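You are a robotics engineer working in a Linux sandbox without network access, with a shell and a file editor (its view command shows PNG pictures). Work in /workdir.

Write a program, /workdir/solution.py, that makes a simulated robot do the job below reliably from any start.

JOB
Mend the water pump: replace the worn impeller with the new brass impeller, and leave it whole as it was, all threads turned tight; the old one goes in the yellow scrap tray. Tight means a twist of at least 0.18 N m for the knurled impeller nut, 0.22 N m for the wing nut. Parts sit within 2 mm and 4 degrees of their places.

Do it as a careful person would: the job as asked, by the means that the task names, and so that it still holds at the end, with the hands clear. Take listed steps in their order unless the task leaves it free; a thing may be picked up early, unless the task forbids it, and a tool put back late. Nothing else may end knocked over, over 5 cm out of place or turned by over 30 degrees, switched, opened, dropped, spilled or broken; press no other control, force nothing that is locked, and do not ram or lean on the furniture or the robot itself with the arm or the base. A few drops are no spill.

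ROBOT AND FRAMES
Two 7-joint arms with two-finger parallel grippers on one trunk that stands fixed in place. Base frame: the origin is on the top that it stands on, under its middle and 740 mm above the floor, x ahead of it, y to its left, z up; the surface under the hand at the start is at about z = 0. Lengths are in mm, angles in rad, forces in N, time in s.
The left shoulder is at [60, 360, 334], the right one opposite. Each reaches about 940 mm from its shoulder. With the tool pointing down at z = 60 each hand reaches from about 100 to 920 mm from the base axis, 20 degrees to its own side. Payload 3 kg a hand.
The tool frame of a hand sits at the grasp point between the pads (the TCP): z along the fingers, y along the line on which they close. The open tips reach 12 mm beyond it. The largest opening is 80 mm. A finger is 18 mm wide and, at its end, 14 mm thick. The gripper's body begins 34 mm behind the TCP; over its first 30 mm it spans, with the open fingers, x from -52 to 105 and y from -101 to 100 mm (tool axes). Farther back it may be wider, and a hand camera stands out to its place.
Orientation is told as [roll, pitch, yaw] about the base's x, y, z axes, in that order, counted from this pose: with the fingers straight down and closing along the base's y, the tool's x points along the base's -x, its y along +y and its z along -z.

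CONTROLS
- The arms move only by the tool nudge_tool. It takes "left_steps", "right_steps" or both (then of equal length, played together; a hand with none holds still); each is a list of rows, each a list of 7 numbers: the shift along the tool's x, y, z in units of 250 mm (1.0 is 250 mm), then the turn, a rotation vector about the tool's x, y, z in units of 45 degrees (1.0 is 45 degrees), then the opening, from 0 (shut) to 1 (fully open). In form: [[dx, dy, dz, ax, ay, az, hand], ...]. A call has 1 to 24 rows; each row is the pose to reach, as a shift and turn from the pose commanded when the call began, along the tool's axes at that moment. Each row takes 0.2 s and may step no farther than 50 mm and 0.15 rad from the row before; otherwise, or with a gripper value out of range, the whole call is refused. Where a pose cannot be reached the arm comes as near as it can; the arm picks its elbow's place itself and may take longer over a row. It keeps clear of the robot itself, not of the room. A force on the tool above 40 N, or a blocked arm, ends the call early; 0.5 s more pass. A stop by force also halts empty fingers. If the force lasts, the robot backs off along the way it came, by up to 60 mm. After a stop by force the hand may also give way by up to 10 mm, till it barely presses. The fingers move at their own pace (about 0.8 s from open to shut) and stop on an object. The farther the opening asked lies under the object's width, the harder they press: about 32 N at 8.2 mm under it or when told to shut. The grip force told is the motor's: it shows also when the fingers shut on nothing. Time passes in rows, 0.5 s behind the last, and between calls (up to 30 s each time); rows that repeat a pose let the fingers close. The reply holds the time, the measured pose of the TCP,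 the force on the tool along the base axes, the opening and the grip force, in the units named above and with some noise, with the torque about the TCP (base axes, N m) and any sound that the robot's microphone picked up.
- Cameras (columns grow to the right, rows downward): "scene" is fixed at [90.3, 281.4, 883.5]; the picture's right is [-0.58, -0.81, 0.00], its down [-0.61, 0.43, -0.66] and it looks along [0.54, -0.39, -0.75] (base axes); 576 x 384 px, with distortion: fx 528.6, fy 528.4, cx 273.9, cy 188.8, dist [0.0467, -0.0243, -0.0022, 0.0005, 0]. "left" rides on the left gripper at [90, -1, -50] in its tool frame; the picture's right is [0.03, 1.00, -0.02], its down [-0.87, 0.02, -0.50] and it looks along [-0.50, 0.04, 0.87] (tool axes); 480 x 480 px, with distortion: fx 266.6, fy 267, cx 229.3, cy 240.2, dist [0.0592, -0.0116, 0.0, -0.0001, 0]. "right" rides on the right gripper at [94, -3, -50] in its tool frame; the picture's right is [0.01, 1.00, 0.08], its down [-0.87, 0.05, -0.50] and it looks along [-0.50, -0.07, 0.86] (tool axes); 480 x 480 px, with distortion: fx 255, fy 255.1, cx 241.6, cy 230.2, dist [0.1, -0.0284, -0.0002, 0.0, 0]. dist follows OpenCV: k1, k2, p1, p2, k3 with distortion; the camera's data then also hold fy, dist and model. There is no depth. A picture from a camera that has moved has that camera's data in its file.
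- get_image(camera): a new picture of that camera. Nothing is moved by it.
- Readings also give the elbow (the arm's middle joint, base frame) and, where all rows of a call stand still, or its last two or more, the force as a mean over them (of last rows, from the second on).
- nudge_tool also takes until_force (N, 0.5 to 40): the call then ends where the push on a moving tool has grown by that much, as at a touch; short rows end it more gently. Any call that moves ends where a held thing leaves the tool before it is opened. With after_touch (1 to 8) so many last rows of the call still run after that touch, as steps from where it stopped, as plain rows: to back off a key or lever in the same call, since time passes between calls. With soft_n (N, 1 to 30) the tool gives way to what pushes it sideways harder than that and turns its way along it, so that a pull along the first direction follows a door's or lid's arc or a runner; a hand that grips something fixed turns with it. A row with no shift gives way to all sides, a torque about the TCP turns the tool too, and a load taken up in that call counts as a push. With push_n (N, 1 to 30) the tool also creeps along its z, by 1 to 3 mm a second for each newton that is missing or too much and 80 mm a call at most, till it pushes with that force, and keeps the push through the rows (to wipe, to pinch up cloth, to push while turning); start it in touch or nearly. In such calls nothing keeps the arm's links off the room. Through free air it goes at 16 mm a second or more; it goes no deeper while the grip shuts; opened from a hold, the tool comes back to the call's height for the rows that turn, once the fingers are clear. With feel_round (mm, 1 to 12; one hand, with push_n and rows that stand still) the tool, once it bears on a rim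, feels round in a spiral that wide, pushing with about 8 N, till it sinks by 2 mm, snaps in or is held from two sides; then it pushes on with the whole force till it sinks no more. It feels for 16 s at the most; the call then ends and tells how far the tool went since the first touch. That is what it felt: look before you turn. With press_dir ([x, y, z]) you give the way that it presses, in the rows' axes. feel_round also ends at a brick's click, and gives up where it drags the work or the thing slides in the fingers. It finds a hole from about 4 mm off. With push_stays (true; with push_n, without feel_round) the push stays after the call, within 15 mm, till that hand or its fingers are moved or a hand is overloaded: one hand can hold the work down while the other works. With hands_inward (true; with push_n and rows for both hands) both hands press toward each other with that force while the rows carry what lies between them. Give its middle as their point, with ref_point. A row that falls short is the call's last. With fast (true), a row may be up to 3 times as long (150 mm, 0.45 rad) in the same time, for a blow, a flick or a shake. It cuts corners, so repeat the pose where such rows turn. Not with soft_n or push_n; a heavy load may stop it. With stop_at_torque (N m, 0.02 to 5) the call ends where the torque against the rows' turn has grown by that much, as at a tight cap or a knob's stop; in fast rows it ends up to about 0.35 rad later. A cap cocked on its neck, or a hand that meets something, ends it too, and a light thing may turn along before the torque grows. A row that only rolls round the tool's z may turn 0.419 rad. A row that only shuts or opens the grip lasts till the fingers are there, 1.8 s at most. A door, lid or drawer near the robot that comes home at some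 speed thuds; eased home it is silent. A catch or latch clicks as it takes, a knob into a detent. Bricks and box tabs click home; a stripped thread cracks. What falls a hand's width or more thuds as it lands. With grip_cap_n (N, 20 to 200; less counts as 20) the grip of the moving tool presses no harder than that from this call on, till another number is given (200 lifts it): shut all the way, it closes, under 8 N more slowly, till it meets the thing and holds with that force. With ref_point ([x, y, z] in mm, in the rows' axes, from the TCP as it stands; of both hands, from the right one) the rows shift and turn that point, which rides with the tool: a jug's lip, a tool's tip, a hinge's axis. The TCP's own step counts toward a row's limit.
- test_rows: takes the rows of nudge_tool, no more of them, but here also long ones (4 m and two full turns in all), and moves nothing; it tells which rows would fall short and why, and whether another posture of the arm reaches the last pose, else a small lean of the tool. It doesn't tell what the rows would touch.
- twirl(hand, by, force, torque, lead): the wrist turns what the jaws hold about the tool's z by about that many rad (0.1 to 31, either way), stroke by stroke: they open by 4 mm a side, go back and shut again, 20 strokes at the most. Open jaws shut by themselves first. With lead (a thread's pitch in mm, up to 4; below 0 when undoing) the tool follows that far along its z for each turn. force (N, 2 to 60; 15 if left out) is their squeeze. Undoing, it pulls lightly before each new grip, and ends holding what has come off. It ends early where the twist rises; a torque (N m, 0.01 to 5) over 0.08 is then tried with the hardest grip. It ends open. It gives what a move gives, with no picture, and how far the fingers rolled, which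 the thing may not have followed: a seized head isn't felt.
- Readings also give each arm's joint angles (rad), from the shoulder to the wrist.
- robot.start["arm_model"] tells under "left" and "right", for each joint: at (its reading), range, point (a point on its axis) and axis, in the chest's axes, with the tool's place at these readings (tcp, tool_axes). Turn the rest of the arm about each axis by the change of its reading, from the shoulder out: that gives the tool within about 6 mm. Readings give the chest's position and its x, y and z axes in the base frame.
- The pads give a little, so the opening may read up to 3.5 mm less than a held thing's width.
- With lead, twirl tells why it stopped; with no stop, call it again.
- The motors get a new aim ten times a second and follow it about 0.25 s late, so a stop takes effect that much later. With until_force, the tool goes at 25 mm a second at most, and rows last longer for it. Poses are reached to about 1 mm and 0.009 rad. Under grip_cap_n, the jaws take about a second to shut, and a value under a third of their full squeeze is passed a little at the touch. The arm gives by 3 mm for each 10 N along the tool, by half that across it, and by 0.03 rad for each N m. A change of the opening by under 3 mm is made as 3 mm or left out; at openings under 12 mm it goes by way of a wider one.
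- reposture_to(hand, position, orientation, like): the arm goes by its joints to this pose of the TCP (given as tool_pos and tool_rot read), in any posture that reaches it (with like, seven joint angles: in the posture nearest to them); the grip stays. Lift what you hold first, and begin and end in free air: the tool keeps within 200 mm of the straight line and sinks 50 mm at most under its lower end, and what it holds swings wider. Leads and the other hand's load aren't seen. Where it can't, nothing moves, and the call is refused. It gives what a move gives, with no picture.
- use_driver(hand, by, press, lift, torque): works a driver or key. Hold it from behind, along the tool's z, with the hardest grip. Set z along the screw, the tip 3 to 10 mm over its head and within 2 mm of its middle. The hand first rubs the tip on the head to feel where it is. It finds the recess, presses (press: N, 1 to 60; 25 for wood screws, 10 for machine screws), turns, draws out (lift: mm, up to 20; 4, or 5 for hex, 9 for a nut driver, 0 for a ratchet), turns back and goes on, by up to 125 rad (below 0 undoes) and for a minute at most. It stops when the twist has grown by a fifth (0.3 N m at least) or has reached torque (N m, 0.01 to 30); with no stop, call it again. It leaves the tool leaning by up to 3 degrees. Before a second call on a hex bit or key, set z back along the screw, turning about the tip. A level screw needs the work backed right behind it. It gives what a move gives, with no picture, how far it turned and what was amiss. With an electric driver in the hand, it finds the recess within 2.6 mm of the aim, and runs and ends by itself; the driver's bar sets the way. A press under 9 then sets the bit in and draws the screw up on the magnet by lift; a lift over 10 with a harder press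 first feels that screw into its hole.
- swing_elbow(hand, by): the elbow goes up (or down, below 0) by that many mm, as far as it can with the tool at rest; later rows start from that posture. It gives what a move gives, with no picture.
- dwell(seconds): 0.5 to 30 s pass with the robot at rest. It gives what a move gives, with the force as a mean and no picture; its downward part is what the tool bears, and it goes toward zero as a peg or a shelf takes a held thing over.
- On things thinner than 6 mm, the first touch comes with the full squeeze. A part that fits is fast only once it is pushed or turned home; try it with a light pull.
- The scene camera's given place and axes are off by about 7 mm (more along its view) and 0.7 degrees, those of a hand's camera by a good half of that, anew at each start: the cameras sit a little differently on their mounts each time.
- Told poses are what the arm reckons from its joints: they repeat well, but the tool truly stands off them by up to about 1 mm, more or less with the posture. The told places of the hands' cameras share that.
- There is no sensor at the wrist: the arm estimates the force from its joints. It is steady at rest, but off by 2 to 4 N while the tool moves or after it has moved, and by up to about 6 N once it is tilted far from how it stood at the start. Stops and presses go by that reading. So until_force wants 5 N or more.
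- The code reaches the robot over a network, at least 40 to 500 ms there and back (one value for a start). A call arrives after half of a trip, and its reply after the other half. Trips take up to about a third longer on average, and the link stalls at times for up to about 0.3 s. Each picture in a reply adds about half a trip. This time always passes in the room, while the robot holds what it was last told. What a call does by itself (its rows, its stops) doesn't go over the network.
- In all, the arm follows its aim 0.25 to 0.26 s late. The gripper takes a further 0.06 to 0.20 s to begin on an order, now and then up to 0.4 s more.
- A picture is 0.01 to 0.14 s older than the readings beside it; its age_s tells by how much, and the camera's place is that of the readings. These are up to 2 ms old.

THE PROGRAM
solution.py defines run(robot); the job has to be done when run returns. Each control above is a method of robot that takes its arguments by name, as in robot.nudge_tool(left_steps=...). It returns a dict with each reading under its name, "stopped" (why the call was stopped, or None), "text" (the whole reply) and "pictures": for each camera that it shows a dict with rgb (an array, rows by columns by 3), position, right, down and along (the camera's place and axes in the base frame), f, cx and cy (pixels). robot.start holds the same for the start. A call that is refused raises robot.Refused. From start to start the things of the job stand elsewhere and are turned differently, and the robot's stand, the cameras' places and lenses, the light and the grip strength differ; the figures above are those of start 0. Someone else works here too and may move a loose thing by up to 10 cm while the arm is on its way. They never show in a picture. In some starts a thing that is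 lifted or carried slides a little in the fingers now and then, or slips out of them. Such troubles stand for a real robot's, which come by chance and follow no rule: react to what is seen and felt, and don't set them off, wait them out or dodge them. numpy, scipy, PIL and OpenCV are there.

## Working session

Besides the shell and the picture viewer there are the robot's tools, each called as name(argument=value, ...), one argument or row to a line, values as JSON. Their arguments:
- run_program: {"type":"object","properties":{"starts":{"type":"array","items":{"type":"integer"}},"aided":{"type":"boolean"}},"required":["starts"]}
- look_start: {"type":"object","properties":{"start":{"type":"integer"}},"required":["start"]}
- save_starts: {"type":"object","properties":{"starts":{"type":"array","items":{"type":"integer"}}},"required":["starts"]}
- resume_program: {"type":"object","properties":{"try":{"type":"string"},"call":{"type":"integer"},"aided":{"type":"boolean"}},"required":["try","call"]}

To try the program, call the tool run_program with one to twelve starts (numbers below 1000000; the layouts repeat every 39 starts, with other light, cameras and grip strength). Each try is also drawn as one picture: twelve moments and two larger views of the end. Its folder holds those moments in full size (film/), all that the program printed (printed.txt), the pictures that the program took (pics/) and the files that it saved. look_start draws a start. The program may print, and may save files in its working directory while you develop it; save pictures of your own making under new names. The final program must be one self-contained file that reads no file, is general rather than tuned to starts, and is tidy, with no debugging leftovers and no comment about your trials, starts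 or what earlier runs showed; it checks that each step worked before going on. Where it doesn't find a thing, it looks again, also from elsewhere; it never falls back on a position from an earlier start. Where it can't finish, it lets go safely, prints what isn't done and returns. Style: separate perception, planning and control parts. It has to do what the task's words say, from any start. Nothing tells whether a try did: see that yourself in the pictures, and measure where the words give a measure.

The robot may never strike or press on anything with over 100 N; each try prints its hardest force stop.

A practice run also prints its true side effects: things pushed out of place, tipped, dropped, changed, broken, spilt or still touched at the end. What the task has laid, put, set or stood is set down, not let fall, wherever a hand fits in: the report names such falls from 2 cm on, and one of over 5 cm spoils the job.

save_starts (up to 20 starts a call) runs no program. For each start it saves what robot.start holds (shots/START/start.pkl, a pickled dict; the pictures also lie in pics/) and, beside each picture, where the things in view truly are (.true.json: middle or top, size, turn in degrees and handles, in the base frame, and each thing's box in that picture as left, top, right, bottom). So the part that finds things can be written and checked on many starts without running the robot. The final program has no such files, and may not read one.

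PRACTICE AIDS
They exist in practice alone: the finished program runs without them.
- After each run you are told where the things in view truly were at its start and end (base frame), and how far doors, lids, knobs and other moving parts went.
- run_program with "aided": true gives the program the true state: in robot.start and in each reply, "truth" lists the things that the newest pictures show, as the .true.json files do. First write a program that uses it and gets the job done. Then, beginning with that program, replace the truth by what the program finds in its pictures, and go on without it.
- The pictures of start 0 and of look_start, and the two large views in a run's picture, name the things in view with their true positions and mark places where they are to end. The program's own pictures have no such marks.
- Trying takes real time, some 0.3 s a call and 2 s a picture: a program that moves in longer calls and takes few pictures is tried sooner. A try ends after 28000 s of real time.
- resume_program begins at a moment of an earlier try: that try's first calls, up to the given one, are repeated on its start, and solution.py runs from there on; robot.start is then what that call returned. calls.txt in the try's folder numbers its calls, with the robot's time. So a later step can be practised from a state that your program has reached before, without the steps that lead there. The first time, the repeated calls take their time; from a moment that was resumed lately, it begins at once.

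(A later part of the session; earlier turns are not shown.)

```bash
cd /workdir && wc -l src/*.py && cat src/a_geometry.py src/b_shapes.py
```

```text
   96 src/a_geometry.py
  153 src/b_shapes.py
  152 src/c_vision.py
  367 src/d_scene.py
  407 src/e_planning.py
  155 src/f_control.py
  507 src/g_job.py
 1837 total
"""Mend the water pump: open it, change the impeller for the brass one, and close it tight.

Lengths are in mm, angles in rad, and places in the robot's base frame. A hand pose is the
vector (x, y, z, lean x, lean y, yaw): fingers down, turned by yaw, then tipped by the lean.
"""

import math
from contextlib import suppress
from dataclasses import dataclass, replace

import cv2
import numpy as np
from scipy.optimize import least_squares
from scipy.spatial.transform import Rotation


class Setback(Exception):
    """A step did not work out; it may be tried again."""


class Refusal(Setback):
    """The robot would not make a move."""


class GiveUp(Exception):
    """The job cannot be finished."""


# --------------------------------------------------------------------------------------
# Geometry
# --------------------------------------------------------------------------------------

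PI = math.pi
UP = np.array([0.0, 0.0, 1.0])
FINGERS_DOWN = np.diag([-1.0, 1.0, -1.0])


def turn(vector):
    return Rotation.from_rotvec(vector).as_matrix()


def yawed(yaw):
    return turn([0, 0, yaw])


def heading(yaw):
    return np.array([math.cos(yaw), math.sin(yaw), 0.0])


def yaw_of(vector):
    return math.atan2(vector[1], vector[0])


def wrap(angle, period=2 * PI):
    return (angle + period / 2) % period - period / 2


def corner(a, b, opposite):
    """The angle between two sides of a triangle."""
    return math.acos(min(max((a * a + b * b - opposite ** 2) / (2 * a * b), -1), 1))


def apart(a, b):
    """Distance between places as seen from above."""
    return np.linalg.norm(np.asarray(a)[..., :2] - np.asarray(b)[..., :2], axis=-1)


def grid(centre, reach, step):
    """Level square of places around a centre, as an array of rows by columns by 3."""
    line = np.arange(-(reach // step), reach // step + 1) * step
    x, y = np.meshgrid(line, line)
    return np.dstack([x, y, 0 * x]) + centre


def upright_pose(position, yaw):
    return np.array([*position, 0.0, 0.0, yaw])


def changed(pose, rise=0.0, z=None, yaw=None):
    pose = np.array(pose, float)
    pose[2] = (pose[2] if z is None else z) + rise
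    pose[5] = pose[5] if yaw is None else yaw
    return pose


def hand_axes(pose):
    return turn([pose[3], pose[4], 0]) @ yawed(pose[5]) @ FINGERS_DOWN


def hand_pose(position, axes, yaw_near):
    sine = np.cross(UP, -axes[:, 2])
    lean = sine / np.sinc(math.atan2(np.linalg.norm(sine), -axes[2, 2]) / PI)
    yaw = yaw_of(turn(-lean) @ -axes[:, 0])
    return np.array([*position, lean[0], lean[1], yaw_near + wrap(yaw - yaw_near)])


# --------------------------------------------------------------------------------------
# Shapes of the parts, at unit scale, with the origin in the middle of the foot
#
# An outline is an array of edge points, each with its place, its tangent and the normals
# of two faces. The edge shows where just one of these faces looks at the camera. A short
# tangent marks an edge of which only the direction is known, not the exact place.
# --------------------------------------------------------------------------------------

PUMP_TOP = 181.9
STUD_OFFSET = 67.0
STUD_TOP = 163.7
SHAFT_TOP = 161.0
TRAY_RIM = 29.0
TRAY_FLOOR = 4.0

TOP, WALL, BOTTOM, NO_FACE = (0, 1), (1, 0), (0, -1), (0, 0)


def ring(radius, z, angles, faces=(TOP, NO_FACE), x=0.0):
    """Level circle; its faces are given as (outward, upward) normals."""
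    if np.isscalar(angles):
        angles = np.arange(angles) * 2 * PI / angles
    out = np.c_[np.cos(angles), np.sin(angles), 0 * angles]
    normals = [out * outward + UP * upward for outward, upward in faces]
    return np.stack([out * radius + [x, 0, z], np.cross(UP, out), *normals], 1)


def line(start, end, count, face=UP, other=(0, 0, 0)):
    span = np.subtract(end, start)
    share = (np.arange(count)[:, None] + 0.5) / count
    rest = [0 * share + vector for vector in (span / np.linalg.norm(span), face, other)]
    return np.stack([start + share * span, *rest], 1)


def placed(outline, position, axes, scale=1.0):
    outline = outline @ axes.T
    outline[:, 0] = outline[:, 0] * scale + position
    return outline


def repeated(count, *outlines):
    outline = np.concatenate(outlines)
    return np.concatenate([placed(outline, 0, yawed(2 * PI * k / count)) for k in range(count)])


def barrel(radius, low, high, count):
    """The two side lines of a cylinder, wherever it is seen from."""
    half = PI / 16
    side = line((radius, 0, low), (radius, 0, high), count, heading(half), heading(-half))
    return repeated(16, side)


def knurls(radius, low, high):
    stripes = repeated(12, line((radius, 0, low), (radius, 0, high), 2, heading(0)))
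    stripes[:, 1] *= 0.02
    return stripes


def lathed(profile, count):
    """The rings of a convex turned body, from its (radius, z) profile going up."""
    normals = np.diff(profile, axis=0)[:, ::-1] * [1, -1]
    rings = zip(profile[1:], normals, normals[1:])
    return np.concatenate([ring(*corner, count, faces) for corner, *faces in rings])


def wing_outline():
    corners = np.array([(5.6, 0, 10.2), (10.6, 0, 19.1), (16.1, 0, 19.9), (18.7, 0, 16.7),
                        (17.6, 0, 11.0), (8.2, 0, 1.8)])
    across = np.array([0, 1.8, 0])
    edges = [line(corner - across, corner + across, 1) for corner in corners[1:3]]
    for k, (start, end, count) in enumerate(zip(corners, corners[1:], (4, 3, 2, 2, 4))):
        rim = np.cross(end - start, across)
        for side in (across, -across):
            edges.append(line(start + side, end + side, count, rim, side * (k > 2)))
    between_wings = np.linspace(0.45, PI - 0.45, 13)
    edges += [ring(8.08, 10.2, between_wings[::2]), ring(8.08, 10.2, between_wings[1::2], (TOP, WALL))]
    return np.concatenate([repeated(2, *edges), ring(4.6, 10.2, 12),
                           ring(8.08, 0, 18, (BOTTOM, WALL)), ring(4.6, 0, 12, (BOTTOM, NO_FACE))])


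def vane_outline():
    radii = np.arange(14.0, 39.0, 3.0)
    tops = [radius * heading(-0.036 * (40.3 - radius)) + 10.2 * UP for radius in radii]
    return repeated(6, *[line(start, end, 1) for start, end in zip(tops, tops[1:])])


COVER_RINGS = np.concatenate([
    repeated(2, ring(56.5, 9.3, np.linspace(0.26, PI - 0.26, 32), (TOP, WALL))),
    ring(23.05, 46.2, 24), ring(16.8, 46.2, 32)])
COVER_EARS = repeated(
    2, ring(11.0, 9.4, np.linspace(-1.7, 1.7, 12), (TOP, WALL), STUD_OFFSET),
    line((57, 10, 9.4), (63, 10, 9.4), 3, UP, (0, 1, 0)),
    line((57, -10, 9.4), (63, -10, 9.4), 3, UP, (0, -1, 0)),
    ring(4.6, 9.4, 10, x=STUD_OFFSET))
WING_HUB = ring(8.08, 10.2, 20)
IMPELLER_RINGS = np.concatenate([
    lathed([(0, 0), (40.1, 0), (40.1, 3.0), (0, 3.0)], 40),
    ring(11.45, 25.9, 20), ring(5.5, 25.9, 14)])


@dataclass(frozen=True, eq=False)
class Kind:
    """What is known of a kind of part."""
    outline: np.ndarray
    period: float       # it looks the same after this turn; 0 if it is round
    discs: tuple        # (x, radius, height) of upright cylinders that contain it
    width: float        # between the pads
    tips: float         # height of the finger tips that hold it
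    seat: float         # height of its foot over the bench in the whole pump
    entry: float        # height at which its foot meets the stud or shaft
    lying: tuple        # (tilt, turn about its own axis) of the ways that it lies when fallen over
    rings: object = None    # the round edges of a large part
    thread: float = 0   # length of thread that it is screwed down by
    pitch: float = 0

    @property
    def height(self):
        return max(height for _, _, height in self.discs)

    @property
    def radius(self):
        return max(abs(x) + radius for x, radius, _ in self.discs)

    @property
    def search_step(self):
        return min(max(self.radius / 10, 2), 4)


COVER = Kind(
    outline=np.concatenate([COVER_RINGS, COVER_EARS]), rings=COVER_RINGS,
    period=PI, lying=((0.25, 0), (0.25, PI / 2)),
    discs=((0, 57, 10), (0, 42, 16), (0, 24, 46.2), (67, 11, 10), (-67, 11, 10)),
    width=46.0, tips=28.0, seat=135.7, entry=STUD_TOP - 3)
WING_NUT = Kind(
    outline=wing_outline(), period=PI, lying=((PI / 2, 0.31), (PI / 2, -0.31), (2.15, 0), (PI, 0)),
    discs=((0, 19, 19.9),),
    width=15.5, tips=2.5, seat=145.2, entry=STUD_TOP, thread=8.5, pitch=1.17)
KNURLED_NUT = Kind(
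    outline=np.concatenate([
        ring(11.6, 1.2, 24, (BOTTOM, WALL)), barrel(11.6, 1.2, 13.2, 3), knurls(11.6, 2, 12),
        ring(11.6, 13.2, 24),
        lathed([(11.0, 13.2), (10.2, 15.5), (8.2, 17.8), (4.8, 19.5), (0, 20.2)], 24),
        ring(11.0, 0, 12, (BOTTOM, NO_FACE)), ring(4.6, 0, 14, (BOTTOM, NO_FACE))]),
    period=0.0, lying=((PI / 4, 0), (PI / 2, 0), (3 * PI / 4, 0), (PI, 0)),
    discs=((0, 12, 20.2),),
    width=22.3, tips=3.5, seat=149.3, entry=SHAFT_TOP, thread=8.3, pitch=1.0)
IMPELLER = Kind(
    outline=np.concatenate([IMPELLER_RINGS, vane_outline()]), rings=IMPELLER_RINGS,
    period=PI / 3, lying=((0.3, 0), (0.3, 0.35), (0.3, 0.7)),
    discs=((0, 41, 12), (0, 12, 26.1)),
    width=23.0, tips=14.5, seat=122.4, entry=SHAFT_TOP)
```

```bash
cd /workdir && cat src/e_planning.py
```

```text
# --------------------------------------------------------------------------------------
# Planning
# --------------------------------------------------------------------------------------

IMPOSSIBLE = 1000.0
TIP_LENGTH, FINGER_WIDTH, WIDEST = 12.0, 18.0, 80.0
CAMERA_AHEAD, CAMERA_BEHIND = 90.0, 50.0
HAND_RADIUS, HEADROOM = 125.0, 40.0
TRUNK = (0, 0)

# The underside of the hand as balls, in the tool's frame: body, plug, camera and wrist.
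BALL = 10.0
HAND_BALLS = np.array([(x, y, z) for x in (-12, 12) for y in np.linspace(-91, 91, 11) for z in (-44, -85)]
                      + [(-42, y, z) for y in (-18, 0, 18) for z in (-55, -95)]
                      + [(x, y, -48) for x in (35, 57, 79, 100) for y in (-13, 13)]
                      + [42 * heading(k * PI / 5) + z * UP for k in range(10) for z in (-120, -170)])

# How far the hand can tip about its closing line, low over the bench; above 0 the camera sinks.
PITCHES = np.linspace(-0.85, 0.4, 11)


def pitched_pose(tips, yaw, pitch):
    """Hand pose that is straight over a point and has its finger tips as high as that."""
    height = TIP_LENGTH * math.cos(pitch) + FINGER_WIDTH / 2 * abs(math.sin(pitch))
    return np.array([*tips + height * UP, *pitch * heading(yaw - PI / 2)[:2], yaw])


def opening_for(part):
    return part.kind.width * part.scale + 15


def working_level(pump):
    """Height that clears the pump; it is greater near the trunk, where the arm dips as it swerves."""
    return pump.at(0, 0, PUMP_TOP)[2] + HEADROOM + 28 * (apart(pump.position, TRUNK) < 350)


def cheapest(options, complaint):
    """The best of options that each begin with their cost."""
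    cost, *choice = min(options, key=lambda option: option[0])
    if cost >= IMPOSSIBLE:
        raise Setback(complaint)
    return choice


class Reach:
    """What one arm can reach."""
    SHORTEST, EASIEST, LONGEST = 215.0, 600.0, 713.0
    UPPER_ARM, FOREARM, FOREARM_CRANK = 326.6, 392.8, 0.212
    WRIST_BEHIND, WRIST_ASIDE = 207.0, 88.0
    ROLL = 2.35

    def __init__(self, start, side):
        chest, axes = np.array(start["chest position"]), np.array(start["chest axes"])
        model = start["arm_model"][side]
        self.rest, self.hinges = np.array(model["at"]), model["axis"] @ axes
        self.pivots = chest + model["point"] @ axes
        self.tool = chest + model["tcp"] @ axes, (model["tool_axes"] @ axes).T
        self.shoulder = self.pivots[1]
        self.wall_side = np.array([0, np.sign(self.shoulder[1]), 0])    # the elbow must not back that way
        self.handedness = np.sign(self.hinges[0, 2])
        self.roll_middle = -self.handedness * np.mean(model["range"][6])

    def tool_at(self, joints):
        position, axes = self.tool
        turns = turn(self.hinges * (joints - self.rest)[:, None])
        for pivot, rotation in zip(self.pivots[::-1], turns[::-1]):
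            position, axes = pivot + rotation @ (position - pivot), rotation @ axes
        return position, axes

    def posture(self, pose):
        """Joint angles for a pose that have the elbow straight up, between shoulder and wrist."""
        def miss(joints):
            position, axes = self.tool_at(joints)
            return np.r_[(position - pose[:3]) / 200, (axes - hand_axes(pose)).ravel(), joints[2]]

        swing, roll = self.handedness * np.array([self.bearing(pose), self.bearing(pose) - pose[5]])
        return least_squares(miss, [swing, 0.3, 0, 1.8, 0, 1.0, roll], max_nfev=30).x

    def bearing(self, position):
        return yaw_of(position[:3] - self.shoulder)

    def middle_yaw(self, position):
        return self.bearing(position) + self.roll_middle

    def roll(self, pose):
        return pose[5] - self.middle_yaw(pose)

    def wrist(self, pose):
        """The wrist's place, counted from the shoulder."""
        back = -hand_axes(pose)[:, 2]
        flange = pose[:3] + self.WRIST_BEHIND * back - self.shoulder
        across = flange - (flange @ back) * back
        return flange - self.WRIST_ASIDE * across / np.linalg.norm(across)

    def slopes(self, wrist):
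        """How steeply the upper arm rises to the elbow, and the forearm falls to the wrist."""
        span = np.linalg.norm(wrist)
        rise = math.asin(wrist[2] / span)
        return (corner(span, self.UPPER_ARM, self.FOREARM) + rise,
                corner(span, self.FOREARM, self.UPPER_ARM) - rise + self.FOREARM_CRANK)

    def overreach(self, pose):
        """1 if the wrist is too far from the shoulder, -1 if it is too near, else 0."""
        x, y, z = wrist = self.wrist(pose)
        jut = self.UPPER_ARM * min(math.cos(self.slopes(wrist)[0]), 0) * heading(yaw_of(wrist))
        if math.hypot(x, y, max(z, 0)) < self.SHORTEST or jut @ self.wall_side > 40:
            return -1
        return int(math.hypot(x, y, z) > self.LONGEST)

    def drags_elbow(self, pose):
        """Whether the hand leans sideways on so straight a wrist that the elbow swings out."""
        wrist = self.wrist(pose)
        outward, sideways, _ = -hand_axes(pose)[:, 2] @ yawed(yaw_of(wrist))
        bend = math.acos(-outward) - self.slopes(wrist)[1]
        return bend < -0.2 or abs(sideways) > 0.12 + 0.8 * max(bend, 0)

    def allows(self, pose):
        return not (abs(self.roll(pose)) > self.ROLL + 0.1 or self.overreach(pose)
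                    or self.overreach(changed(pose, rise=20)) or self.drags_elbow(pose))

    def leaned(self, pose):
        """The pose, with the fingers tipped outward or inward as far as it takes to reach it."""
        pose = np.array(pose, float)
        for _ in range(60):
            way = self.overreach(pose)
            if not way:
                break
            pose[3:5] += 0.01 * way * heading(self.bearing(pose) - PI / 2)[:2]
        return pose

    def raised(self, pose, level):
        return self.leaned(changed(pose, z=max(pose[2], level)))

    def yaws(self, position, yaw, period):
        """All yaws that the wrist can take there and that differ from yaw by whole periods."""
        middle = self.middle_yaw(position)
        lowest = middle - self.ROLL
        return np.arange(lowest + (yaw - lowest) % period, middle + self.ROLL, period)

    def detour(self, start, end):
        """Poses on the way at which the hand turns, if it would else pass close by the trunk."""
        line = np.linspace(start, end, 9)
        if apart(line, TRUNK).min() > 165:
            return []
        position = 210 * heading(yaw_of(line[4])) + line[4, 2] * UP
        return [self.leaned(upright_pose(position, self.middle_yaw(position) + self.roll(pose)))
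                for pose in (start, end)]

    def viewpoint(self, target, height, yaw, slant, tilt=0.0):
        """Pose that has the camera at a height over the target, which it sees at a slant."""
        pose = np.array([0, 0, 0, *tilt * heading(yaw + PI / 2)[:2], yaw])
        camera = target + height * (UP + math.tan(slant) * heading(yaw + PI))
        pose[:3] = camera - hand_axes(pose) @ (CAMERA_AHEAD, 0, -CAMERA_BEHIND)
        return self.leaned(pose)


@dataclass
class Hold:
    """How a part sits in the hand: its foot and axes in the tool's frame."""
    position: np.ndarray
    axes: np.ndarray

    @classmethod
    def of(cls, part, pose):
        axes = hand_axes(pose)
        return cls((part.position - pose[:3]) @ axes, axes.T @ part.axes)

    def hand_for(self, position, axes, yaw_near):
        tool = axes @ self.axes.T
        return hand_pose(position - tool @ self.position, tool, yaw_near)

    def part_at(self, part, pose):
        axes = hand_axes(pose)
        return replace(part, position=pose[:3] + axes @ self.position, axes=axes @ self.axes)


@dataclass
class Goal:
    """Where a part's foot is to go, and the yaws that it may have there."""
    position: np.ndarray
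    yaws: np.ndarray


ANY_YAW = np.arange(24) * PI / 12


class Planner:
    """Chooses places and hand poses that keep clear of all that is known on the bench.

    Obstacles are upright cylinders, called discs: (x, y, radius, height of the top).
    """

    def __init__(self, reach, pump, bench, tray, parts):
        self.reach, self.pump, self.bench, self.tray, self.parts = reach, pump, bench, tray, parts
        self.shunned = []   # hand poses that have led to trouble

    def robot_discs(self):
        x, y, z = self.reach.shoulder
        return [(*TRUNK, 30, 900), (*TRUNK, 55, 100), (x, y, 90, z + 100), (x, -y, 145, z + 100)]

    def pump_discs(self):
        discs = [(0, 0, 58, COVER.seat), (0, 0, 4, SHAFT_TOP), (-18, -75, 15, 143), (-18, -100, 20, 146)]
        discs += [(x, 0, *size) for x in (-STUD_OFFSET, STUD_OFFSET) for size in ((13, COVER.seat), (4, STUD_TOP))]
        discs += [(x, y, 24, 14) for x in (-56, -19, 19, 56) for y in (-56, -19, 19, 56)]
        return [(*self.pump.at(x, y, 0)[:2], radius * self.pump.scale, self.pump.at(x, y, top)[2])
                for x, y, radius, top in discs]

    @staticmethod
    def part_discs(part):
        return [(*(part.position + part.axes[:, 0] * x * part.scale)[:2], radius * part.scale,
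                 part.position[2] + height * part.scale) for x, radius, height in part.kind.discs]

    def tray_discs(self):
        walls = repeated(4, line((0.49, -0.49, 0), (0.49, 0.49, 0), 14))
        points = placed(walls, self.tray.position, yawed(self.tray.yaw), self.tray.side)[:, 0]
        return [(x, y, 4, z + TRAY_RIM + 3) for x, y, z in points]

    def obstacles(self, but):
        loose = [disc for part in self.parts if part is not but for disc in self.part_discs(part)]
        return np.concatenate([self.robot_discs() + self.pump_discs() + self.tray_discs() + loose, self.bench.leaflet])

    def has_room(self, part, seen):
        """False if a part was seen where something else is."""
        if not part.kind.thread and seen.rise > -4:
            return True
        obstacles = self.obstacles(part)
        return not ((apart(obstacles, seen.middle) < obstacles[:, 2] - 5) & (obstacles[:, 3] > seen.middle[2])).any()

    def in_the_open(self, part, seen):
        obstacles = self.obstacles(part)
        return min(self.bench.room(seen.middle), (apart(obstacles, seen.middle) - obstacles[:, 2]).min()) > 10

    def clearance(self, pose, opening, obstacles):
        """Smallest gap between the hand, coming down to the pose, and the obstacles."""
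        fingers = [(0, side * (opening / 2 + y), z) for side in (-1, 1) for y, z in ((7, 2), (10, -18), (22, -20))]
        axes, obstacles = hand_axes(pose), obstacles[apart(obstacles, pose) < 300]
        wrist = -180 * axes[:, 2] - Reach.WRIST_ASIDE * heading(self.reach.bearing(pose))
        centres = pose[:3] + np.vstack([np.vstack([HAND_BALLS, fingers]) @ axes.T, wrist])
        beside = apart(centres[:, None], obstacles) - obstacles[:, 2]
        gaps = np.maximum(beside, centres[:, 2:] - obstacles[:, 3]).min(1, initial=np.inf)
        return min(gaps[:-1].min() - BALL, gaps[-1] - 65)

    def strain(self, pose, opening, obstacles):
        """Cost of a pose, from the wrist's roll, the lean and the nearness of any obstacles."""
        if not self.reach.allows(pose):
            return np.inf
        gap = np.inf if obstacles is None else self.clearance(pose, opening, obstacles)
        nearness = 0.2 * max(0, 25 - gap) ** 2 + IMPOSSIBLE * (gap < 0)
        failures = sum(apart(pose, bad) < 25 and abs(pose[5] - bad[5]) < 0.3 for bad in self.shunned)
        return self.reach.roll(pose) ** 2 + 60 * np.linalg.norm(pose[3:5]) + nearness + 100 * failures

    def highest_near(self, start, end, discs, distance):
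        """Top of the discs near the hand's way, whether it goes straight or round the shoulder."""
        straight = np.linspace(start[:3], end[:3], 15) - self.reach.shoulder
        stretch = apart(straight, (0, 0))
        curved = straight * (np.linspace(stretch[0], stretch[-1], 15) / stretch)[:, None]
        way = self.reach.shoulder + np.vstack([straight, curved])
        near = apart(way[:, None], discs).min(0) < discs[:, 2] + distance
        return discs[near, 3].max(initial=self.bench.z)

    def passing_level(self, start, end, load, hang):
        """Height for going from pose to pose; a load is kept low where nothing tall is near."""
        lean = max(np.linalg.norm(pose[3:5]) for pose in (start, end))
        top = self.highest_near(start, end, self.obstacles(load), HAND_RADIUS * (1 + lean))
        level = top + HEADROOM if load and top < self.bench.z + 60 else working_level(self.pump)
        return max(level + max(0, hang - 25, 60 * lean - 15),
                   self.highest_near(start, end, self.bench.leaflet, HAND_RADIUS) - 15)

    def placing(self, part, hold, goal):
        """Cost and hand pose for putting a held part at its goal."""
        obstacles = self.obstacles(part) if apart(goal.position, part.seat) else None
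        middle = self.reach.middle_yaw(goal.position)
        poses = [hold.hand_for(goal.position, yawed(yaw), middle) for yaw in goal.yaws]
        costs = [self.strain(pose, opening_for(part), obstacles) for pose in poses]
        return min(costs), poses[int(np.argmin(costs))]

    def grasp(self, part, goal):
        """Hand pose for taking a standing part so that it can be put at its goal, or None."""
        obstacles, options = None if part.on_pump else self.obstacles(part), []
        for yaw in self.reach.yaws(part.position, part.yaw, PI / 12):
            askew = abs(wrap(yaw - part.yaw, PI))
            if part.toppled or part.kind is WING_NUT and askew > 0.55:
                continue
            for pitch in np.arange(-12, 11) * 0.04:
                pose = pitched_pose(part.position + part.kind.tips * part.scale * UP, yaw, pitch)
                cost = self.strain(pose, opening_for(part), obstacles)
                options.append((cost + {WING_NUT: 40, COVER: 10}.get(part.kind, 0) * askew, pose))
        best_cost, best = IMPOSSIBLE, None
        for cost, pose in sorted(options, key=lambda option: option[0]):
            if cost < best_cost:
                cost += self.placing(part, Hold.of(part, pose), goal)[0]
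            if cost < best_cost:
                best_cost, best = cost, pose
        return best

    def rough_grasp(self, part):
        """Hand pose and opening for taking a part however it lies, so as to set it more upright."""
        points, obstacles, options = part.outline()[:, 0], self.obstacles(part), []
        handle = points[part.kind.outline[:, 0, 2] > part.kind.tips - 4]
        obstacles = obstacles[obstacles[:, 3] > part.middle[2] + 10]
        for yaw in self.reach.yaws(part.position, yaw_of(part.axes[:, 2 if part.toppled else 0]), PI / 12):
            closing = heading(yaw + PI / 2)
            ends = np.array([handle[handle @ way > (handle @ way).max() - 1.5].mean(0) for way in (closing, -closing)])
            opening = np.ptp(handle @ closing) + 10
            askew = np.linalg.norm(np.cross(ends[0] - ends[1], closing)) / opening
            tips = np.array([*ends.mean(0)[:2], max(points[:, 2].min(), ends[:, 2].min() - 10)])
            for pitch in PITCHES:
                to_edge = np.sign(pitch) * np.clip(9 - 13 * abs(pitch), -3, 3.5) * heading(yaw)
                pose = pitched_pose(tips + to_edge, yaw, pitch)
                upright = (turn(np.outer(pitch - PITCHES, closing)) @ part.axes[:, 2])[:, 2].max()
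                cost = 60 * askew + 200 * math.acos(min(upright, 0.99)) + self.strain(pose, opening, obstacles)
                options.append((cost, pose, opening))
        return cheapest(options, f"the hand cannot get at the {part.name}")

    def righting(self, part, hold):
        """Hand pose for putting a held part on a free spot, as upright as the hand can."""
        obstacles, options = self.obstacles(part), []
        for spot in self.free_spots(part, 4):
            for yaw in self.reach.yaws(spot, 0, PI / 12):
                strains = [self.strain(pitched_pose(spot, yaw, pitch), 55, obstacles) for pitch in PITCHES]
                no_new_grip = np.mean(np.array(strains) >= IMPOSSIBLE)
                for pitch in PITCHES:
                    pose = pitched_pose(spot, yaw, pitch)
                    there = hold.part_at(part, pose)
                    pose[2] += spot[2] - min(spot[2], there.position[2], there.outline()[:, 0, 2].min())
                    askew = abs(wrap(there.yaw - self.pump.yaw, PI)) * (part.kind is COVER)
                    cost = 300 * there.tilt * (1 + no_new_grip) + 30 * askew
                    options.append((cost + self.strain(pose, 55, obstacles), pose))
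        return cheapest(options, f"the hand cannot put the {part.name} down")[0]

    def lookout(self, part, place, roll, level):
        """The lowest pose, clear of everything, from which the camera sees a part at a place."""
        yaw, obstacles = self.reach.middle_yaw(place) + roll, self.obstacles(part)
        for height in np.arange(105 + part.kind.radius, 400, 15):
            pose = self.reach.viewpoint(place, height, yaw, math.atan2(CAMERA_AHEAD - 15, height))
            if pose[2] > level or self.clearance(pose, WIDEST, obstacles) > 20:
                break
        return pose

    def search_centres(self, start):
        """Places on the bench to search from, nearest to the start first, all clear of the walls."""
        spots = grid((*start[:2], self.bench.z), 700, 20).reshape(-1, 3)
        tall = self.bench.leaflet[self.bench.leaflet[:, 3] > self.bench.z + 150]
        spots = spots[(self.bench.room(spots) > 30) & (np.abs(apart(spots, self.reach.shoulder) - Reach.EASIEST) < 180)]
        spots = spots[(apart(spots[:, None], tall).min(1, initial=np.inf) > 170)
                      & ((spots - self.pump.position) @ heading(self.pump.yaw + PI / 2) > -130)]
        return spots[peaks(-apart(spots, start), spots, 170, 7)]

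    def hiding_places(self, part, centre):
        """Places on the bench round a centre, and on top of the pump, where a part may have landed."""
        bench = self.bench.round_about(centre, 230)
        others = np.array([disc for other in self.parts if other is not part and not other.on_pump
                           for disc in self.part_discs(other)] + [(*self.pump.position[:2], 50, 0)])
        closed = any(other.kind is COVER and other.on_pump and other is not part for other in self.parts)
        height, radius = (151, 78) if closed else (131, 42) if part.kind.thread else (148, 60)
        top = grid(self.pump.at(0, 0, height), radius * part.scale, 4).reshape(-1, 3)
        return (bench[(apart(bench[:, None], others) > others[:, 2]).all(1)],
                top[apart(top, self.pump.position) < radius * part.scale])

    def free_spots(self, part, count):
        """The best places on the bench that have room round them and are within easy reach."""
        spots = grid(self.pump.position, 500, 10).reshape(-1, 3)
        spots = spots[(self.bench.room(spots) > 20) & ~self.tray.holds(spots)]
        things = self.obstacles(part)
        for cover in self.parts:
            if cover.kind is COVER and cover.on_pump and cover is not part:
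                parked = replace(cover, position=self.free_spots(cover, 1)[0])
                things = np.vstack([things, self.part_discs(parked)])
        gaps, edges = [], []
        for x, radius, _ in part.kind.discs:
            centres = spots + heading(self.pump.yaw) * x * part.scale
            gaps.append((apart(centres[:, None], things) - things[:, 2]).min(1) - radius * part.scale)
            edges.append(self.bench.room(centres) - radius * part.scale)
        gap, edge = np.min(gaps, 0), np.min(edges, 0)
        hand_room, arm_room = ((apart(spots[:, None], tall) - tall[:, 2]).min(1)
                               for tall in (things[things[:, 3] > self.bench.z + top] for top in (45, 250)))
        stretch = apart(spots, self.reach.shoulder)
        lacks = [(35 - gap) / 3, (70 - edge) / 8, (125 - hand_room) / 10, (130 - arm_room) / 8,
                 (stretch - 720) / 10, (380 - stretch) / 15]
        cost = sum(np.maximum(lack, 0) ** 2 for lack in lacks) + apart(spots, self.pump.position) / 50
        cost += sum(20 * (apart(spots, bad) < 60) for bad in self.shunned)
        behind_trunk = apart(np.linspace(spots, self.reach.shoulder, 12), TRUNK).min(0) < 115
        cost[(gap < 5) | (edge < 10) | (stretch > 785) | (stretch < 200) | behind_trunk] = np.inf
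        if not np.isfinite(cost).any():
            raise GiveUp(f"there is no room on the bench for the {part.name}")
        return spots[peaks(-cost, spots, 50, count)]

    def parking(self, part):
        square = np.array([part.yaw + wrap(self.pump.yaw - part.yaw, PI)])
        return Goal(self.free_spots(part, 1)[0], square if part.kind is COVER else ANY_YAW)

    def rests(self, part):
        return not part.toppled and part.position[2] < self.bench.z + TRAY_FLOOR + 3

    def scrapping(self, part):
        play = self.tray.side / 2 - part.kind.radius * part.scale - 12
        outward = np.clip(310 - apart(self.tray.position, self.reach.shoulder), 0, play)
        shift = outward * heading(self.reach.bearing(self.tray.position))
        return Goal(self.tray.position + shift + TRAY_FLOOR * UP, ANY_YAW)

    def seating(self, part):
        if part.kind.thread:
            return Goal(part.seat + part.kind.thread * part.scale * UP, ANY_YAW)
        period = 2 * PI if part.kind is COVER else part.kind.period
        return Goal(part.seat, self.pump.yaw + np.arange(0, 2 * PI - 0.01, period))
```

```bash
cd /workdir && cat src/g_job.py
```

```text
# --------------------------------------------------------------------------------------
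# Control: turning the nuts
# --------------------------------------------------------------------------------------

UNDO, DO_UP = 1, -1


class WingNutDriver:
    """Turns a wing nut with the half open fingers as a fork, half a turn at each stroke."""
    PLAY = 0.73
    STROKE = PI + 0.4
    TIGHT = 0.4

    def __init__(self, arm, nut, level):
        self.arm, self.nut, self.level = arm, nut, level
        self.fork, self.free = 20 * nut.scale, 20 * nut.scale + 12
        self.middle = arm.reach.middle_yaw(nut.seat)
        seated = upright_pose(nut.seat + (nut.kind.height * nut.scale + 4.5) * UP, self.middle)
        self.seated = changed(arm.reach.leaned(changed(seated, rise=20)), rise=-20)

    def engage(self, rise, yaw):
        self.arm.opening = self.fork
        self.arm.travel(changed(self.seated, rise + 18, yaw=yaw), self.level)
        self.arm.settle(changed(self.seated, rise, yaw=yaw))

    def spin(self, way, turns):
        """Turn the nut; True if it was stopped by a rising twist, with the fork still on it."""
        arm, nut = self.arm, self.nut
        first, last = self.middle - way * self.STROKE / 2, self.middle + way * self.STROKE / 2
        rise, highest = nut.rise, max(nut.rise, (nut.kind.thread + 0.5) * nut.scale)
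        self.engage(rise, first + way * ((way * (nut.yaw - first) + 0.35) % PI - 0.35))
        for left in reversed(range(math.ceil(2 * turns) + 1)):
            if way == UNDO and not left:
                last = arm.reach.bearing(nut.seat) + self.PLAY
            share = max(0, abs(last - arm.aim[5]) - 0.4) / (2 * PI)
            rise = np.clip(rise + way * share * nut.kind.pitch * nut.scale, 0, highest)
            swing, limit = (0.4, 1.6) if way == UNDO else (0.4 if rise > 0.3 else 0.06, 0.5)
            if not arm.go(changed(self.seated, rise, yaw=last), swing=swing, stop_at_torque=limit):
                return True
            eased, over = last - way * 0.14, rise + 12 + 35 * np.linalg.norm(self.seated[3:5])
            way_back = [changed(self.seated, height, yaw=yaw)
                        for height, yaw in ((rise, eased), (over, eased), (over, first), (rise, first))]
            anew = arm.elbow_astray
            if not arm.go(*way_back[:2 if anew or not left else 4], until_force=14):
                break
            if anew and left:
                self.engage(rise, first)
        return False

    def tighten(self):
        """Wind the nut home in small steps; return the twist that it took."""
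        arm = self.arm
        for _ in range(15):
            height = min(arm.aim[2], self.seated[2] + 1)
            arm.go(changed(self.seated, z=height, yaw=arm.aim[5] - 0.035))
            if arm.reading("moment")[2] > self.TIGHT + 0.27:
                return arm.unload_twist(self.free)
        arm.grip(self.free)
        return 0.0


class KnurledNutDriver:
    """Turns the knurled nut by gripping it, stroke by stroke."""
    STROKE = 4.5
    TIGHT = 0.24

    def __init__(self, arm, nut, level):
        self.arm, self.nut, self.level = arm, nut, level
        self.free = nut.kind.width * nut.scale + 10
        self.middle = arm.reach.middle_yaw(nut.seat)
        self.seated = upright_pose(nut.seat + (nut.kind.tips * nut.scale + TIP_LENGTH) * UP, self.middle)

    def engage(self, rise, yaw):
        self.arm.opening = self.free
        self.arm.travel(changed(self.seated, rise + 22, yaw=yaw), self.level)
        self.arm.settle(changed(self.seated, rise, yaw=yaw))

    def spin(self, way, turns):
        """Turn the nut; True if it was stopped by a rising twist or has had all its turns."""
        arm, nut = self.arm, self.nut
        first, last = self.middle - way * self.STROKE / 2, self.middle + way * self.STROKE / 2
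        rise, highest = nut.rise, max(nut.rise, nut.kind.thread * nut.scale)
        share = self.STROKE / (2 * PI)
        self.engage(rise, first)
        for left in reversed(range(math.ceil(turns / share))):
            rise = np.clip(rise + way * share * nut.kind.pitch * nut.scale, 0, highest)
            arm.grip(0)
            if arm.width < 0.8 * nut.kind.width * nut.scale:
                raise Setback("the fingers missed it")
            if not arm.go(changed(self.seated, rise, yaw=last), stop_at_torque=1.6 if way == UNDO else 0.5):
                break
            arm.grip(self.free)
            if left and arm.elbow_astray:
                self.engage(rise, first)
            elif left:
                arm.insist(changed(self.seated, rise, yaw=first))
        return True

    def tighten(self):
        """Twist the nut with a fresh grip till it has twice held firm; return the last twist."""
        arm, twists = self.arm, [0.0]
        for more in (0.15, 0.2, 0.33, 0.1, 0.2, 0.15, 0.25):
            arm.grip(0)
            arm.go(changed(arm.aim, yaw=arm.aim[5] - more), swing=0.05)
            twist = arm.unload_twist(self.free)
            if min(twist, max(twists)) >= self.TIGHT:
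                return twist
            twists.append(twist)
            if arm.aim[5] < self.middle - self.STROKE / 2:
                arm.insist(changed(arm.aim, yaw=arm.aim[5] + PI / 2))
        return 0.0


# --------------------------------------------------------------------------------------
# Control: the job
# --------------------------------------------------------------------------------------

SEEN, FOUND = 0.29, 0.4


class Repair:
    def __init__(self, robot):
        self.robot = robot
        self.arms = [Arm(robot, side) for side in ("left", "right")]
        self.arm = self.plan = self.held = self.hold = self.target = None
        self.level = 380.0
        self.survey_shifts = iter(np.array([(0, 0, 0), (60, 90, 0), (-70, 50, 0)]))

    def choose_arm(self, *places):
        """Take the arm that reaches the places best, and get the other out of its way."""
        arm, idle = sorted(self.arms, key=lambda arm: np.abs(apart(places, arm.reach.shoulder) - Reach.EASIEST).max())
        if arm is not self.arm:
            idle.fold_away(places[0])
        self.arm = arm
        arm.opening = WIDEST

    def look(self, target, height, roll, slant=0.5, tilt=0.0):
        arm = self.arm
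        pose = arm.reach.viewpoint(target, height, arm.reach.middle_yaw(target) + roll, slant, tilt)
        with suppress(Refusal):
            arm.travel(pose, self.plan.passing_level(arm.aim, pose, None, 0) if self.plan else self.level)
        return arm.look()

    def find_pump(self):
        views = [View(picture) for picture in self.robot.start["pictures"].values()]
        tried = []
        while len(tried) < 8:
            spot = next(spot for spot in pump_candidates(views, 30)
                        if all(apart(spot, other) > 50 for other in tried))
            tried.append(spot)
            self.choose_arm(spot)
            for roll in (-self.arm.reach.roll_middle, self.arm.reach.roll_middle):
                views.append(self.look(spot + PUMP_TOP * UP, 240, roll, 0.35))
                pump = sight_pump(views[-1], spot)
                if pump:
                    return pump
            views.append(View(self.robot.get_image(camera="scene")["pictures"]["scene"]))
        raise GiveUp("the pump was not found")

    def circle(self, pump):
        """Look at the pump from all round; measure it and the hand's camera."""
        arm = self.arm
        way = np.sign(arm.reach.roll_middle)
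        self.level = 330.0
        middle = max(np.linalg.norm(pump.position) - 150, 275) * heading(yaw_of(pump.position))
        middle += next(self.survey_shifts) @ yawed(pump.yaw).T
        wide = [self.look(middle, 380 + 35 * (k % 2), way * roll, 0.52 - 0.45 * (k % 2), 0.45 * (k % 2))
                for k, roll in enumerate(np.linspace(-2.2, 2.2, 6))]
        pump, mount = measure_pump(wide, pump, arm.mount)
        self.level = working_level(pump)
        close = [self.look(pump.at(0, 0, PUMP_TOP), 120 - 25 * (k % 2), way * roll, 0.55 + 0.15 * (k % 2))
                 for k, roll in enumerate(np.linspace(2.2, -2.2, 4))]
        pump, arm.mount = measure_pump(wide + close, pump, mount)
        return pump, wide, close

    def survey(self):
        """Measure the pump, map the bench and find the loose things."""
        pump = self.find_pump()
        self.choose_arm(pump.at(-STUD_OFFSET, 0, 0), pump.at(STUD_OFFSET, 0, 0))
        pump, wide, close = self.circle(pump)
        bench = Bench(wide + close, pump)
        self.arm.reach.wall_side = heading(pump.yaw - PI / 2)

        def part(name, kind, x=0.0):
            seat = pump.at(x, 0, kind.seat)
            return Part(name, kind, pump.scale, seat, seat, yawed(pump.yaw))

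        self.wing_nuts = [part("first wing nut", WING_NUT, -STUD_OFFSET),
                          part("second wing nut", WING_NUT, STUD_OFFSET)]
        self.cover, self.nut = part("cover", COVER), part("knurled nut", KNURLED_NUT)
        self.worn, new = part("worn impeller", IMPELLER), part("brass impeller", IMPELLER)
        tray = find_tray(wide, bench)
        if not tray:
            raise Setback("the scrap tray is not in sight")
        places = likely_places(wide, new, bench.round_about(pump.position, 500), 6)
        score, self.new = best_first(locate_standing(wide, new, place, tray) for place in places)[0]
        if score < FOUND:
            raise Setback("the brass impeller is not in sight")
        bench.add_top(tray.holds(bench.places) | (apart(bench.places, self.new.position) < 50))
        parts = [*self.wing_nuts, self.cover, self.nut, self.worn, self.new]
        self.plan = Planner(self.arm.reach, pump, bench, tray, parts)
        return True

    def see_on_pump(self, part):
        """Look at the part's seat from two sides; True if it is there."""
        roll = math.copysign(1.3, self.arm.reach.roll(self.arm.aim))
        height = self.level + CAMERA_BEHIND - part.seat[2]
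        views = [self.look(part.seat, height, roll * side, math.atan2(CAMERA_AHEAD, height)) for side in (1, -1)]
        return self.believe(part, *locate_on_seat(views, part))

    @staticmethod
    def believe(part, score, seen, enough=SEEN):
        if score > enough:
            part.position, part.axes, part.lost = seen.position, seen.axes, False
        return score > enough

    def reach_to(self, pose, hang=TIP_LENGTH):
        """Bring the hand to a pose, passing over everything unless it is nearly there."""
        arm, plan, self.target = self.arm, self.plan, pose
        pose = arm.reach.leaned(pose)
        if apart(arm.aim, pose) < 20 and abs(arm.aim[5] - pose[5]) < 0.15:
            arm.insist(arm.reach.raised(pose, arm.aim[2]), pose, stride=20, until_force=14)
        else:
            free_down_to = plan.bench.z + 75 + hang if apart(pose, plan.pump.position) > 170 else np.inf
            arm.travel(pose, plan.passing_level(arm.aim, pose, self.held, hang), free_down_to)

    def see_on_bench(self, part, goal):
        """Look closely from where the hand would take the part; True if it stands there."""
        arm = self.arm
        beside = np.linalg.norm(arm.aim[:3] - part.position) < 80
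        pose = arm.aim if beside else self.plan.grasp(part, goal)
        if pose is None:
            return self.believe(part, *self.inspect(part, part), FOUND)
        arm.opening = opening_for(part)
        self.reach_to(changed(pose, z=part.position[2] + part.kind.height + part.kind.radius / 2 + 42))
        arm.grip(WIDEST)
        centre = np.array([*part.position[:2], self.plan.bench.z])
        return self.believe(part, *locate_standing([arm.look()], part, centre, self.plan.tray))

    def inspect(self, part, guess):
        """Look at a guessed place from three sides; return the part's score and pose there."""
        plan, views = self.plan, []
        self.arm.opening = WIDEST
        for roll in (2.1, 0, -2.1):
            with suppress(Refusal):
                self.reach_to(plan.lookout(part, guess.middle, roll, self.level))
            views.append(self.arm.look())
        ground = guess.middle - UP * part.kind.height * part.scale / 2
        if ground[2] > plan.bench.z + 60:
            standing = locate_on_seat(views, part)
        else:
            for view in views:
                view.hide(plan.pump.body())
            standing = locate_standing(views, part, np.array([*ground[:2], plan.bench.z]), plan.tray)
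        lying = locate_lying(views, part, ground, (-4, 0, 4))
        score, seen = standing if standing[0] > lying[0] - 0.06 else lying
        return score * plan.has_room(part, seen), seen

    def scan(self, part, centre):
        """Look round a place from above; return the likeliest poses of the part there."""
        plan, self.arm.opening = self.plan, WIDEST
        height = self.level + CAMERA_BEHIND + 30 - centre[2]
        views = [self.look(centre, height, roll, 0.35) for roll in np.linspace(-2.2, 2.2, 4)]
        bench, top = plan.hiding_places(part, centre)
        count, heights = (10, (-6, 0, 6)) if part.kind.thread else (3, range(-18, 19, 6))
        guesses = [locate_lying(views, part, place, heights) for place in likely_places(views, part, top, count)]
        for view in views:
            view.hide(plan.pump.body())
        guesses += [locate_lying(views, part, place, (0,)) for place in likely_places(views, part, bench, count)]
        return [guess for score, guess in best_first(guesses)[:5] if score > 0.25 and plan.has_room(part, guess)]

    def hunt(self, part):
        """Search the bench and the top of the pump, outward from where the part last was."""
        sightings, inspected = [], []
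        for centre in self.plan.search_centres(part.position):
            for guess in self.scan(part, centre):
                if all(apart(guess.middle, place) > 15 for place in inspected):
                    inspected.append(guess.middle)
                    sightings.append(self.inspect(part, guess))
                    if self.believe(part, *sightings[-1], FOUND):
                        return
        for score, seen in best_first(sightings):
            if self.plan.in_the_open(part, seen) and self.believe(part, score, seen):
                return
        raise GiveUp(f"the {part.name} was not found")

    def find(self, part, goal_for):
        if part.lost or not (self.see_on_pump(part) if part.on_pump else self.see_on_bench(part, goal_for(part))):
            part.lost = True
            self.hunt(part)

    def driver(self, nut):
        return (WingNutDriver if nut.kind is WING_NUT else KnurledNutDriver)(self.arm, nut, self.level)

    def unscrew(self, nut):
        driver = self.driver(nut)
        driver.spin(UNDO, max(0.0, nut.kind.thread - nut.rise / nut.scale) / nut.kind.pitch + 1)
        self.arm.grip(driver.free)

    def screw_down(self, nut):
        """Turn a nut down its thread; return the twist that it took at the end."""
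        driver = self.driver(nut)
        home = driver.spin(DO_UP, max(nut.rise, 0) / (nut.kind.pitch * nut.scale) + 0.7)
        return driver.tighten() if home else 0.0

    def seize(self, part, narrowest, widest):
        """Shut the fingers on a part and lift it a little."""
        arm, grasp = self.arm, self.arm.aim
        arm.grip(0)
        if not narrowest < arm.width < widest:
            part.lost = not part.on_pump
            raise Setback(f"the fingers missed the {part.name}")
        self.held, self.hold = part, Hold.of(part, arm.pose)
        if not arm.go(changed(grasp, rise=8), stride=1.6, until_force=14):
            arm.go(grasp)
            self.held = self.hold = None
            raise Setback(f"the {part.name} does not come away")

    def take(self, part, grasp):
        arm = self.arm
        arm.opening = opening_for(part)
        self.reach_to(changed(grasp, rise=(part.kind.height - part.kind.tips) * part.scale + 8))
        arm.settle(grasp)
        self.seize(part, *np.array([0.8, 1.2]) * part.kind.width * part.scale)
        self.hold.position[1] = 0
        if part.on_pump:
            arm.insist(changed(grasp, rise=20 if part.kind.thread else 48), stride=5, until_force=14)

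    def bring_out(self, part):
        """Take a part that has toppled or lies awkwardly, and put it down in the open."""
        arm = self.arm
        grasp, arm.opening = self.plan.rough_grasp(part)
        self.reach_to(changed(grasp, rise=30))
        part.lost = True
        arm.lower(grasp)
        self.seize(part, 3, WIDEST)
        self.put_aside()

    def put_aside(self):
        pose = self.plan.righting(self.held, self.hold)
        self.reach_to(changed(pose, rise=15), self.held.kind.height)
        self.arm.lower(pose)
        self.release()

    def check_hold(self):
        """See how the part sits in the fingers now."""
        pose = self.arm.pose
        score, seen = locate_in_hand(self.arm.look(), self.hold.part_at(self.held, pose))
        if score > SEEN:
            self.hold = Hold.of(seen, pose)

    def carry(self, part, goal, clear):
        """Bring the held part to a height over its goal; return the hand's pose at the goal."""
        cost, pose = self.plan.placing(part, self.hold, goal)
        if cost >= IMPOSSIBLE:
            self.put_aside()
            raise Setback(f"the {part.name} needs another grip")
        self.reach_to(changed(pose, rise=clear + 14), self.hold.position[2])
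        self.check_hold()
        there = self.hold.part_at(part, pose)
        yaw = there.yaw if goal.yaws is ANY_YAW else min(goal.yaws, key=lambda yaw: abs(wrap(yaw - there.yaw)))
        pose = self.hold.hand_for(goal.position, yawed(yaw), pose[5])
        self.arm.settle(changed(pose, rise=clear))
        return pose

    def height_over(self, goal):
        self.check_hold()
        return self.hold.part_at(self.held, self.arm.pose).position[2] - goal.position[2]

    def release(self):
        part = self.held
        there = self.hold.part_at(part, self.arm.pose)
        part.position, part.axes, part.fallen = there.position, yawed(there.yaw), False
        self.arm.grip(self.arm.width + 12)
        self.held = self.hold = None
        self.arm.go(changed(self.arm.aim, rise=25), stride=7)

    def set_down(self, part, goal):
        pose = self.carry(part, goal, 5)
        if self.arm.lower(pose) > 4 and self.height_over(goal) > 4:
            raise Setback("something lies under it")
        self.release()

    def put_on(self, part, goal):
        arm, kind = self.arm, part.kind
        depth = (kind.entry - kind.seat - kind.thread) * part.scale
        slack = min(0.45 * depth, 3.5)
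        pose = self.carry(part, goal, depth + 3)
        if arm.lower(pose) > slack:
            arm.feel_in()
            if self.height_over(goal) > slack:
                raise Setback("it does not go on")
        self.release()

    def transfer(self, part, goal_for, put, arrived):
        """True if a part is seen at its goal; else take it and put it there."""
        if not self.held:
            self.find(part, goal_for)
            if arrived(part) and not part.fallen:
                return True
            if part.on_pump and part.kind.thread:
                self.unscrew(part)
                self.find(part, goal_for)
            grasp = self.plan.grasp(part, goal_for(part))
            if grasp is None:
                self.bring_out(part)
                return False
            self.take(part, grasp)
        put(part, goal_for(part))
        return False

    def recover(self):
        """Find out whether the hand still holds its part, and get it clear."""
        arm, part = self.arm, self.held
        if part:
            arm.grip(0)
            if arm.width < 3:
                there = self.hold.part_at(part, arm.pose)
                part.position, part.axes = there.position, yawed(there.yaw)
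                part.lost = part.fallen = True
                self.held = self.hold = self.target = None
        if self.target is not None:
            self.plan.shunned.append(self.target)
        if not self.held:
            arm.grip(max(arm.opening, arm.width + 12))
        arm.go(arm.reach.raised(arm.aim, self.level), stride=15)
        if self.held and self.held.lost:
            self.put_aside()

    def park(self, part):
        plan = self.plan
        return self.transfer(part, plan.parking, self.set_down,
                             lambda part: plan.rests(part) and not plan.tray.holds(part.position))

    def scrap(self, part):
        def put_in_tray(part, _goal):
            views = [self.look(plan.tray.position, self.level + 110, roll, 0.12) for roll in (-0.9, 0.9)]
            plan.tray = find_tray(views, plan.bench) or plan.tray
            self.set_down(part, plan.scrapping(part))

        plan = self.plan
        return self.transfer(part, plan.scrapping, put_in_tray,
                             lambda part: plan.rests(part) and plan.tray.holds(part.position))

    def fit(self, part):
        if not self.transfer(part, self.plan.seating, self.put_on, self.plan.pump.bears):
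            return False
        if not part.kind.thread:
            return True
        if part.rise < 1.2 and part.twist >= self.driver(part).TIGHT:
            print(f"{part.name}: tight at {part.twist:.2f} N m")
            return True
        part.twist = self.screw_down(part)
        return False

    def pursue(self, step, *parts, tries=20):
        """Repeat a step till it finds nothing left to do; after a setback, get clear first."""
        trouble = None
        for _ in range(tries):
            try:
                if trouble:
                    self.recover()
                trouble = self.target = None
                if step(*parts):
                    return
            except Setback as setback:
                trouble = setback
                print(f"{setback}; trying again")
        raise GiveUp(trouble or "it did not come right")

    def withdraw(self):
        """Put down whatever the hand still holds, and lift it clear."""
        if self.held:
            with suppress(Setback, GiveUp):
                self.put_aside()
        if self.held:
            self.arm.lower(changed(self.arm.aim, z=self.plan.bench.z + TIP_LENGTH))
            self.release()
        self.arm.insist(self.arm.reach.raised(self.arm.aim, self.level + 60), stride=15)
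        return True

    def steps(self):
        """The job in its order: what each step is called, its method, and its part."""
        steps = [("take off", self.park, part) for part in (*self.wing_nuts, self.cover, self.nut)]
        steps += [("scrap", self.scrap, self.worn)]
        steps += [("fit", self.fit, part) for part in (self.new, self.nut, self.cover, *self.wing_nuts)]
        return steps + [("check on", self.scrap, self.worn)]

    def run(self):
        steps = []
        try:
            self.pursue(self.survey, tries=3)
            steps = self.steps()
            while steps:
                self.pursue(*steps[0][1:])
                steps.pop(0)
            print("The pump is mended.")
        except GiveUp as reason:
            left = ", ".join(f"{verb} the {part.name}" for verb, _, part in steps)
            print(f"Giving up, as {reason}. Not done: {left or 'the whole job'}.")
        finally:
            with suppress(GiveUp):
                self.pursue(self.withdraw, tries=3)


def run(robot):
    Repair(robot).run()
```

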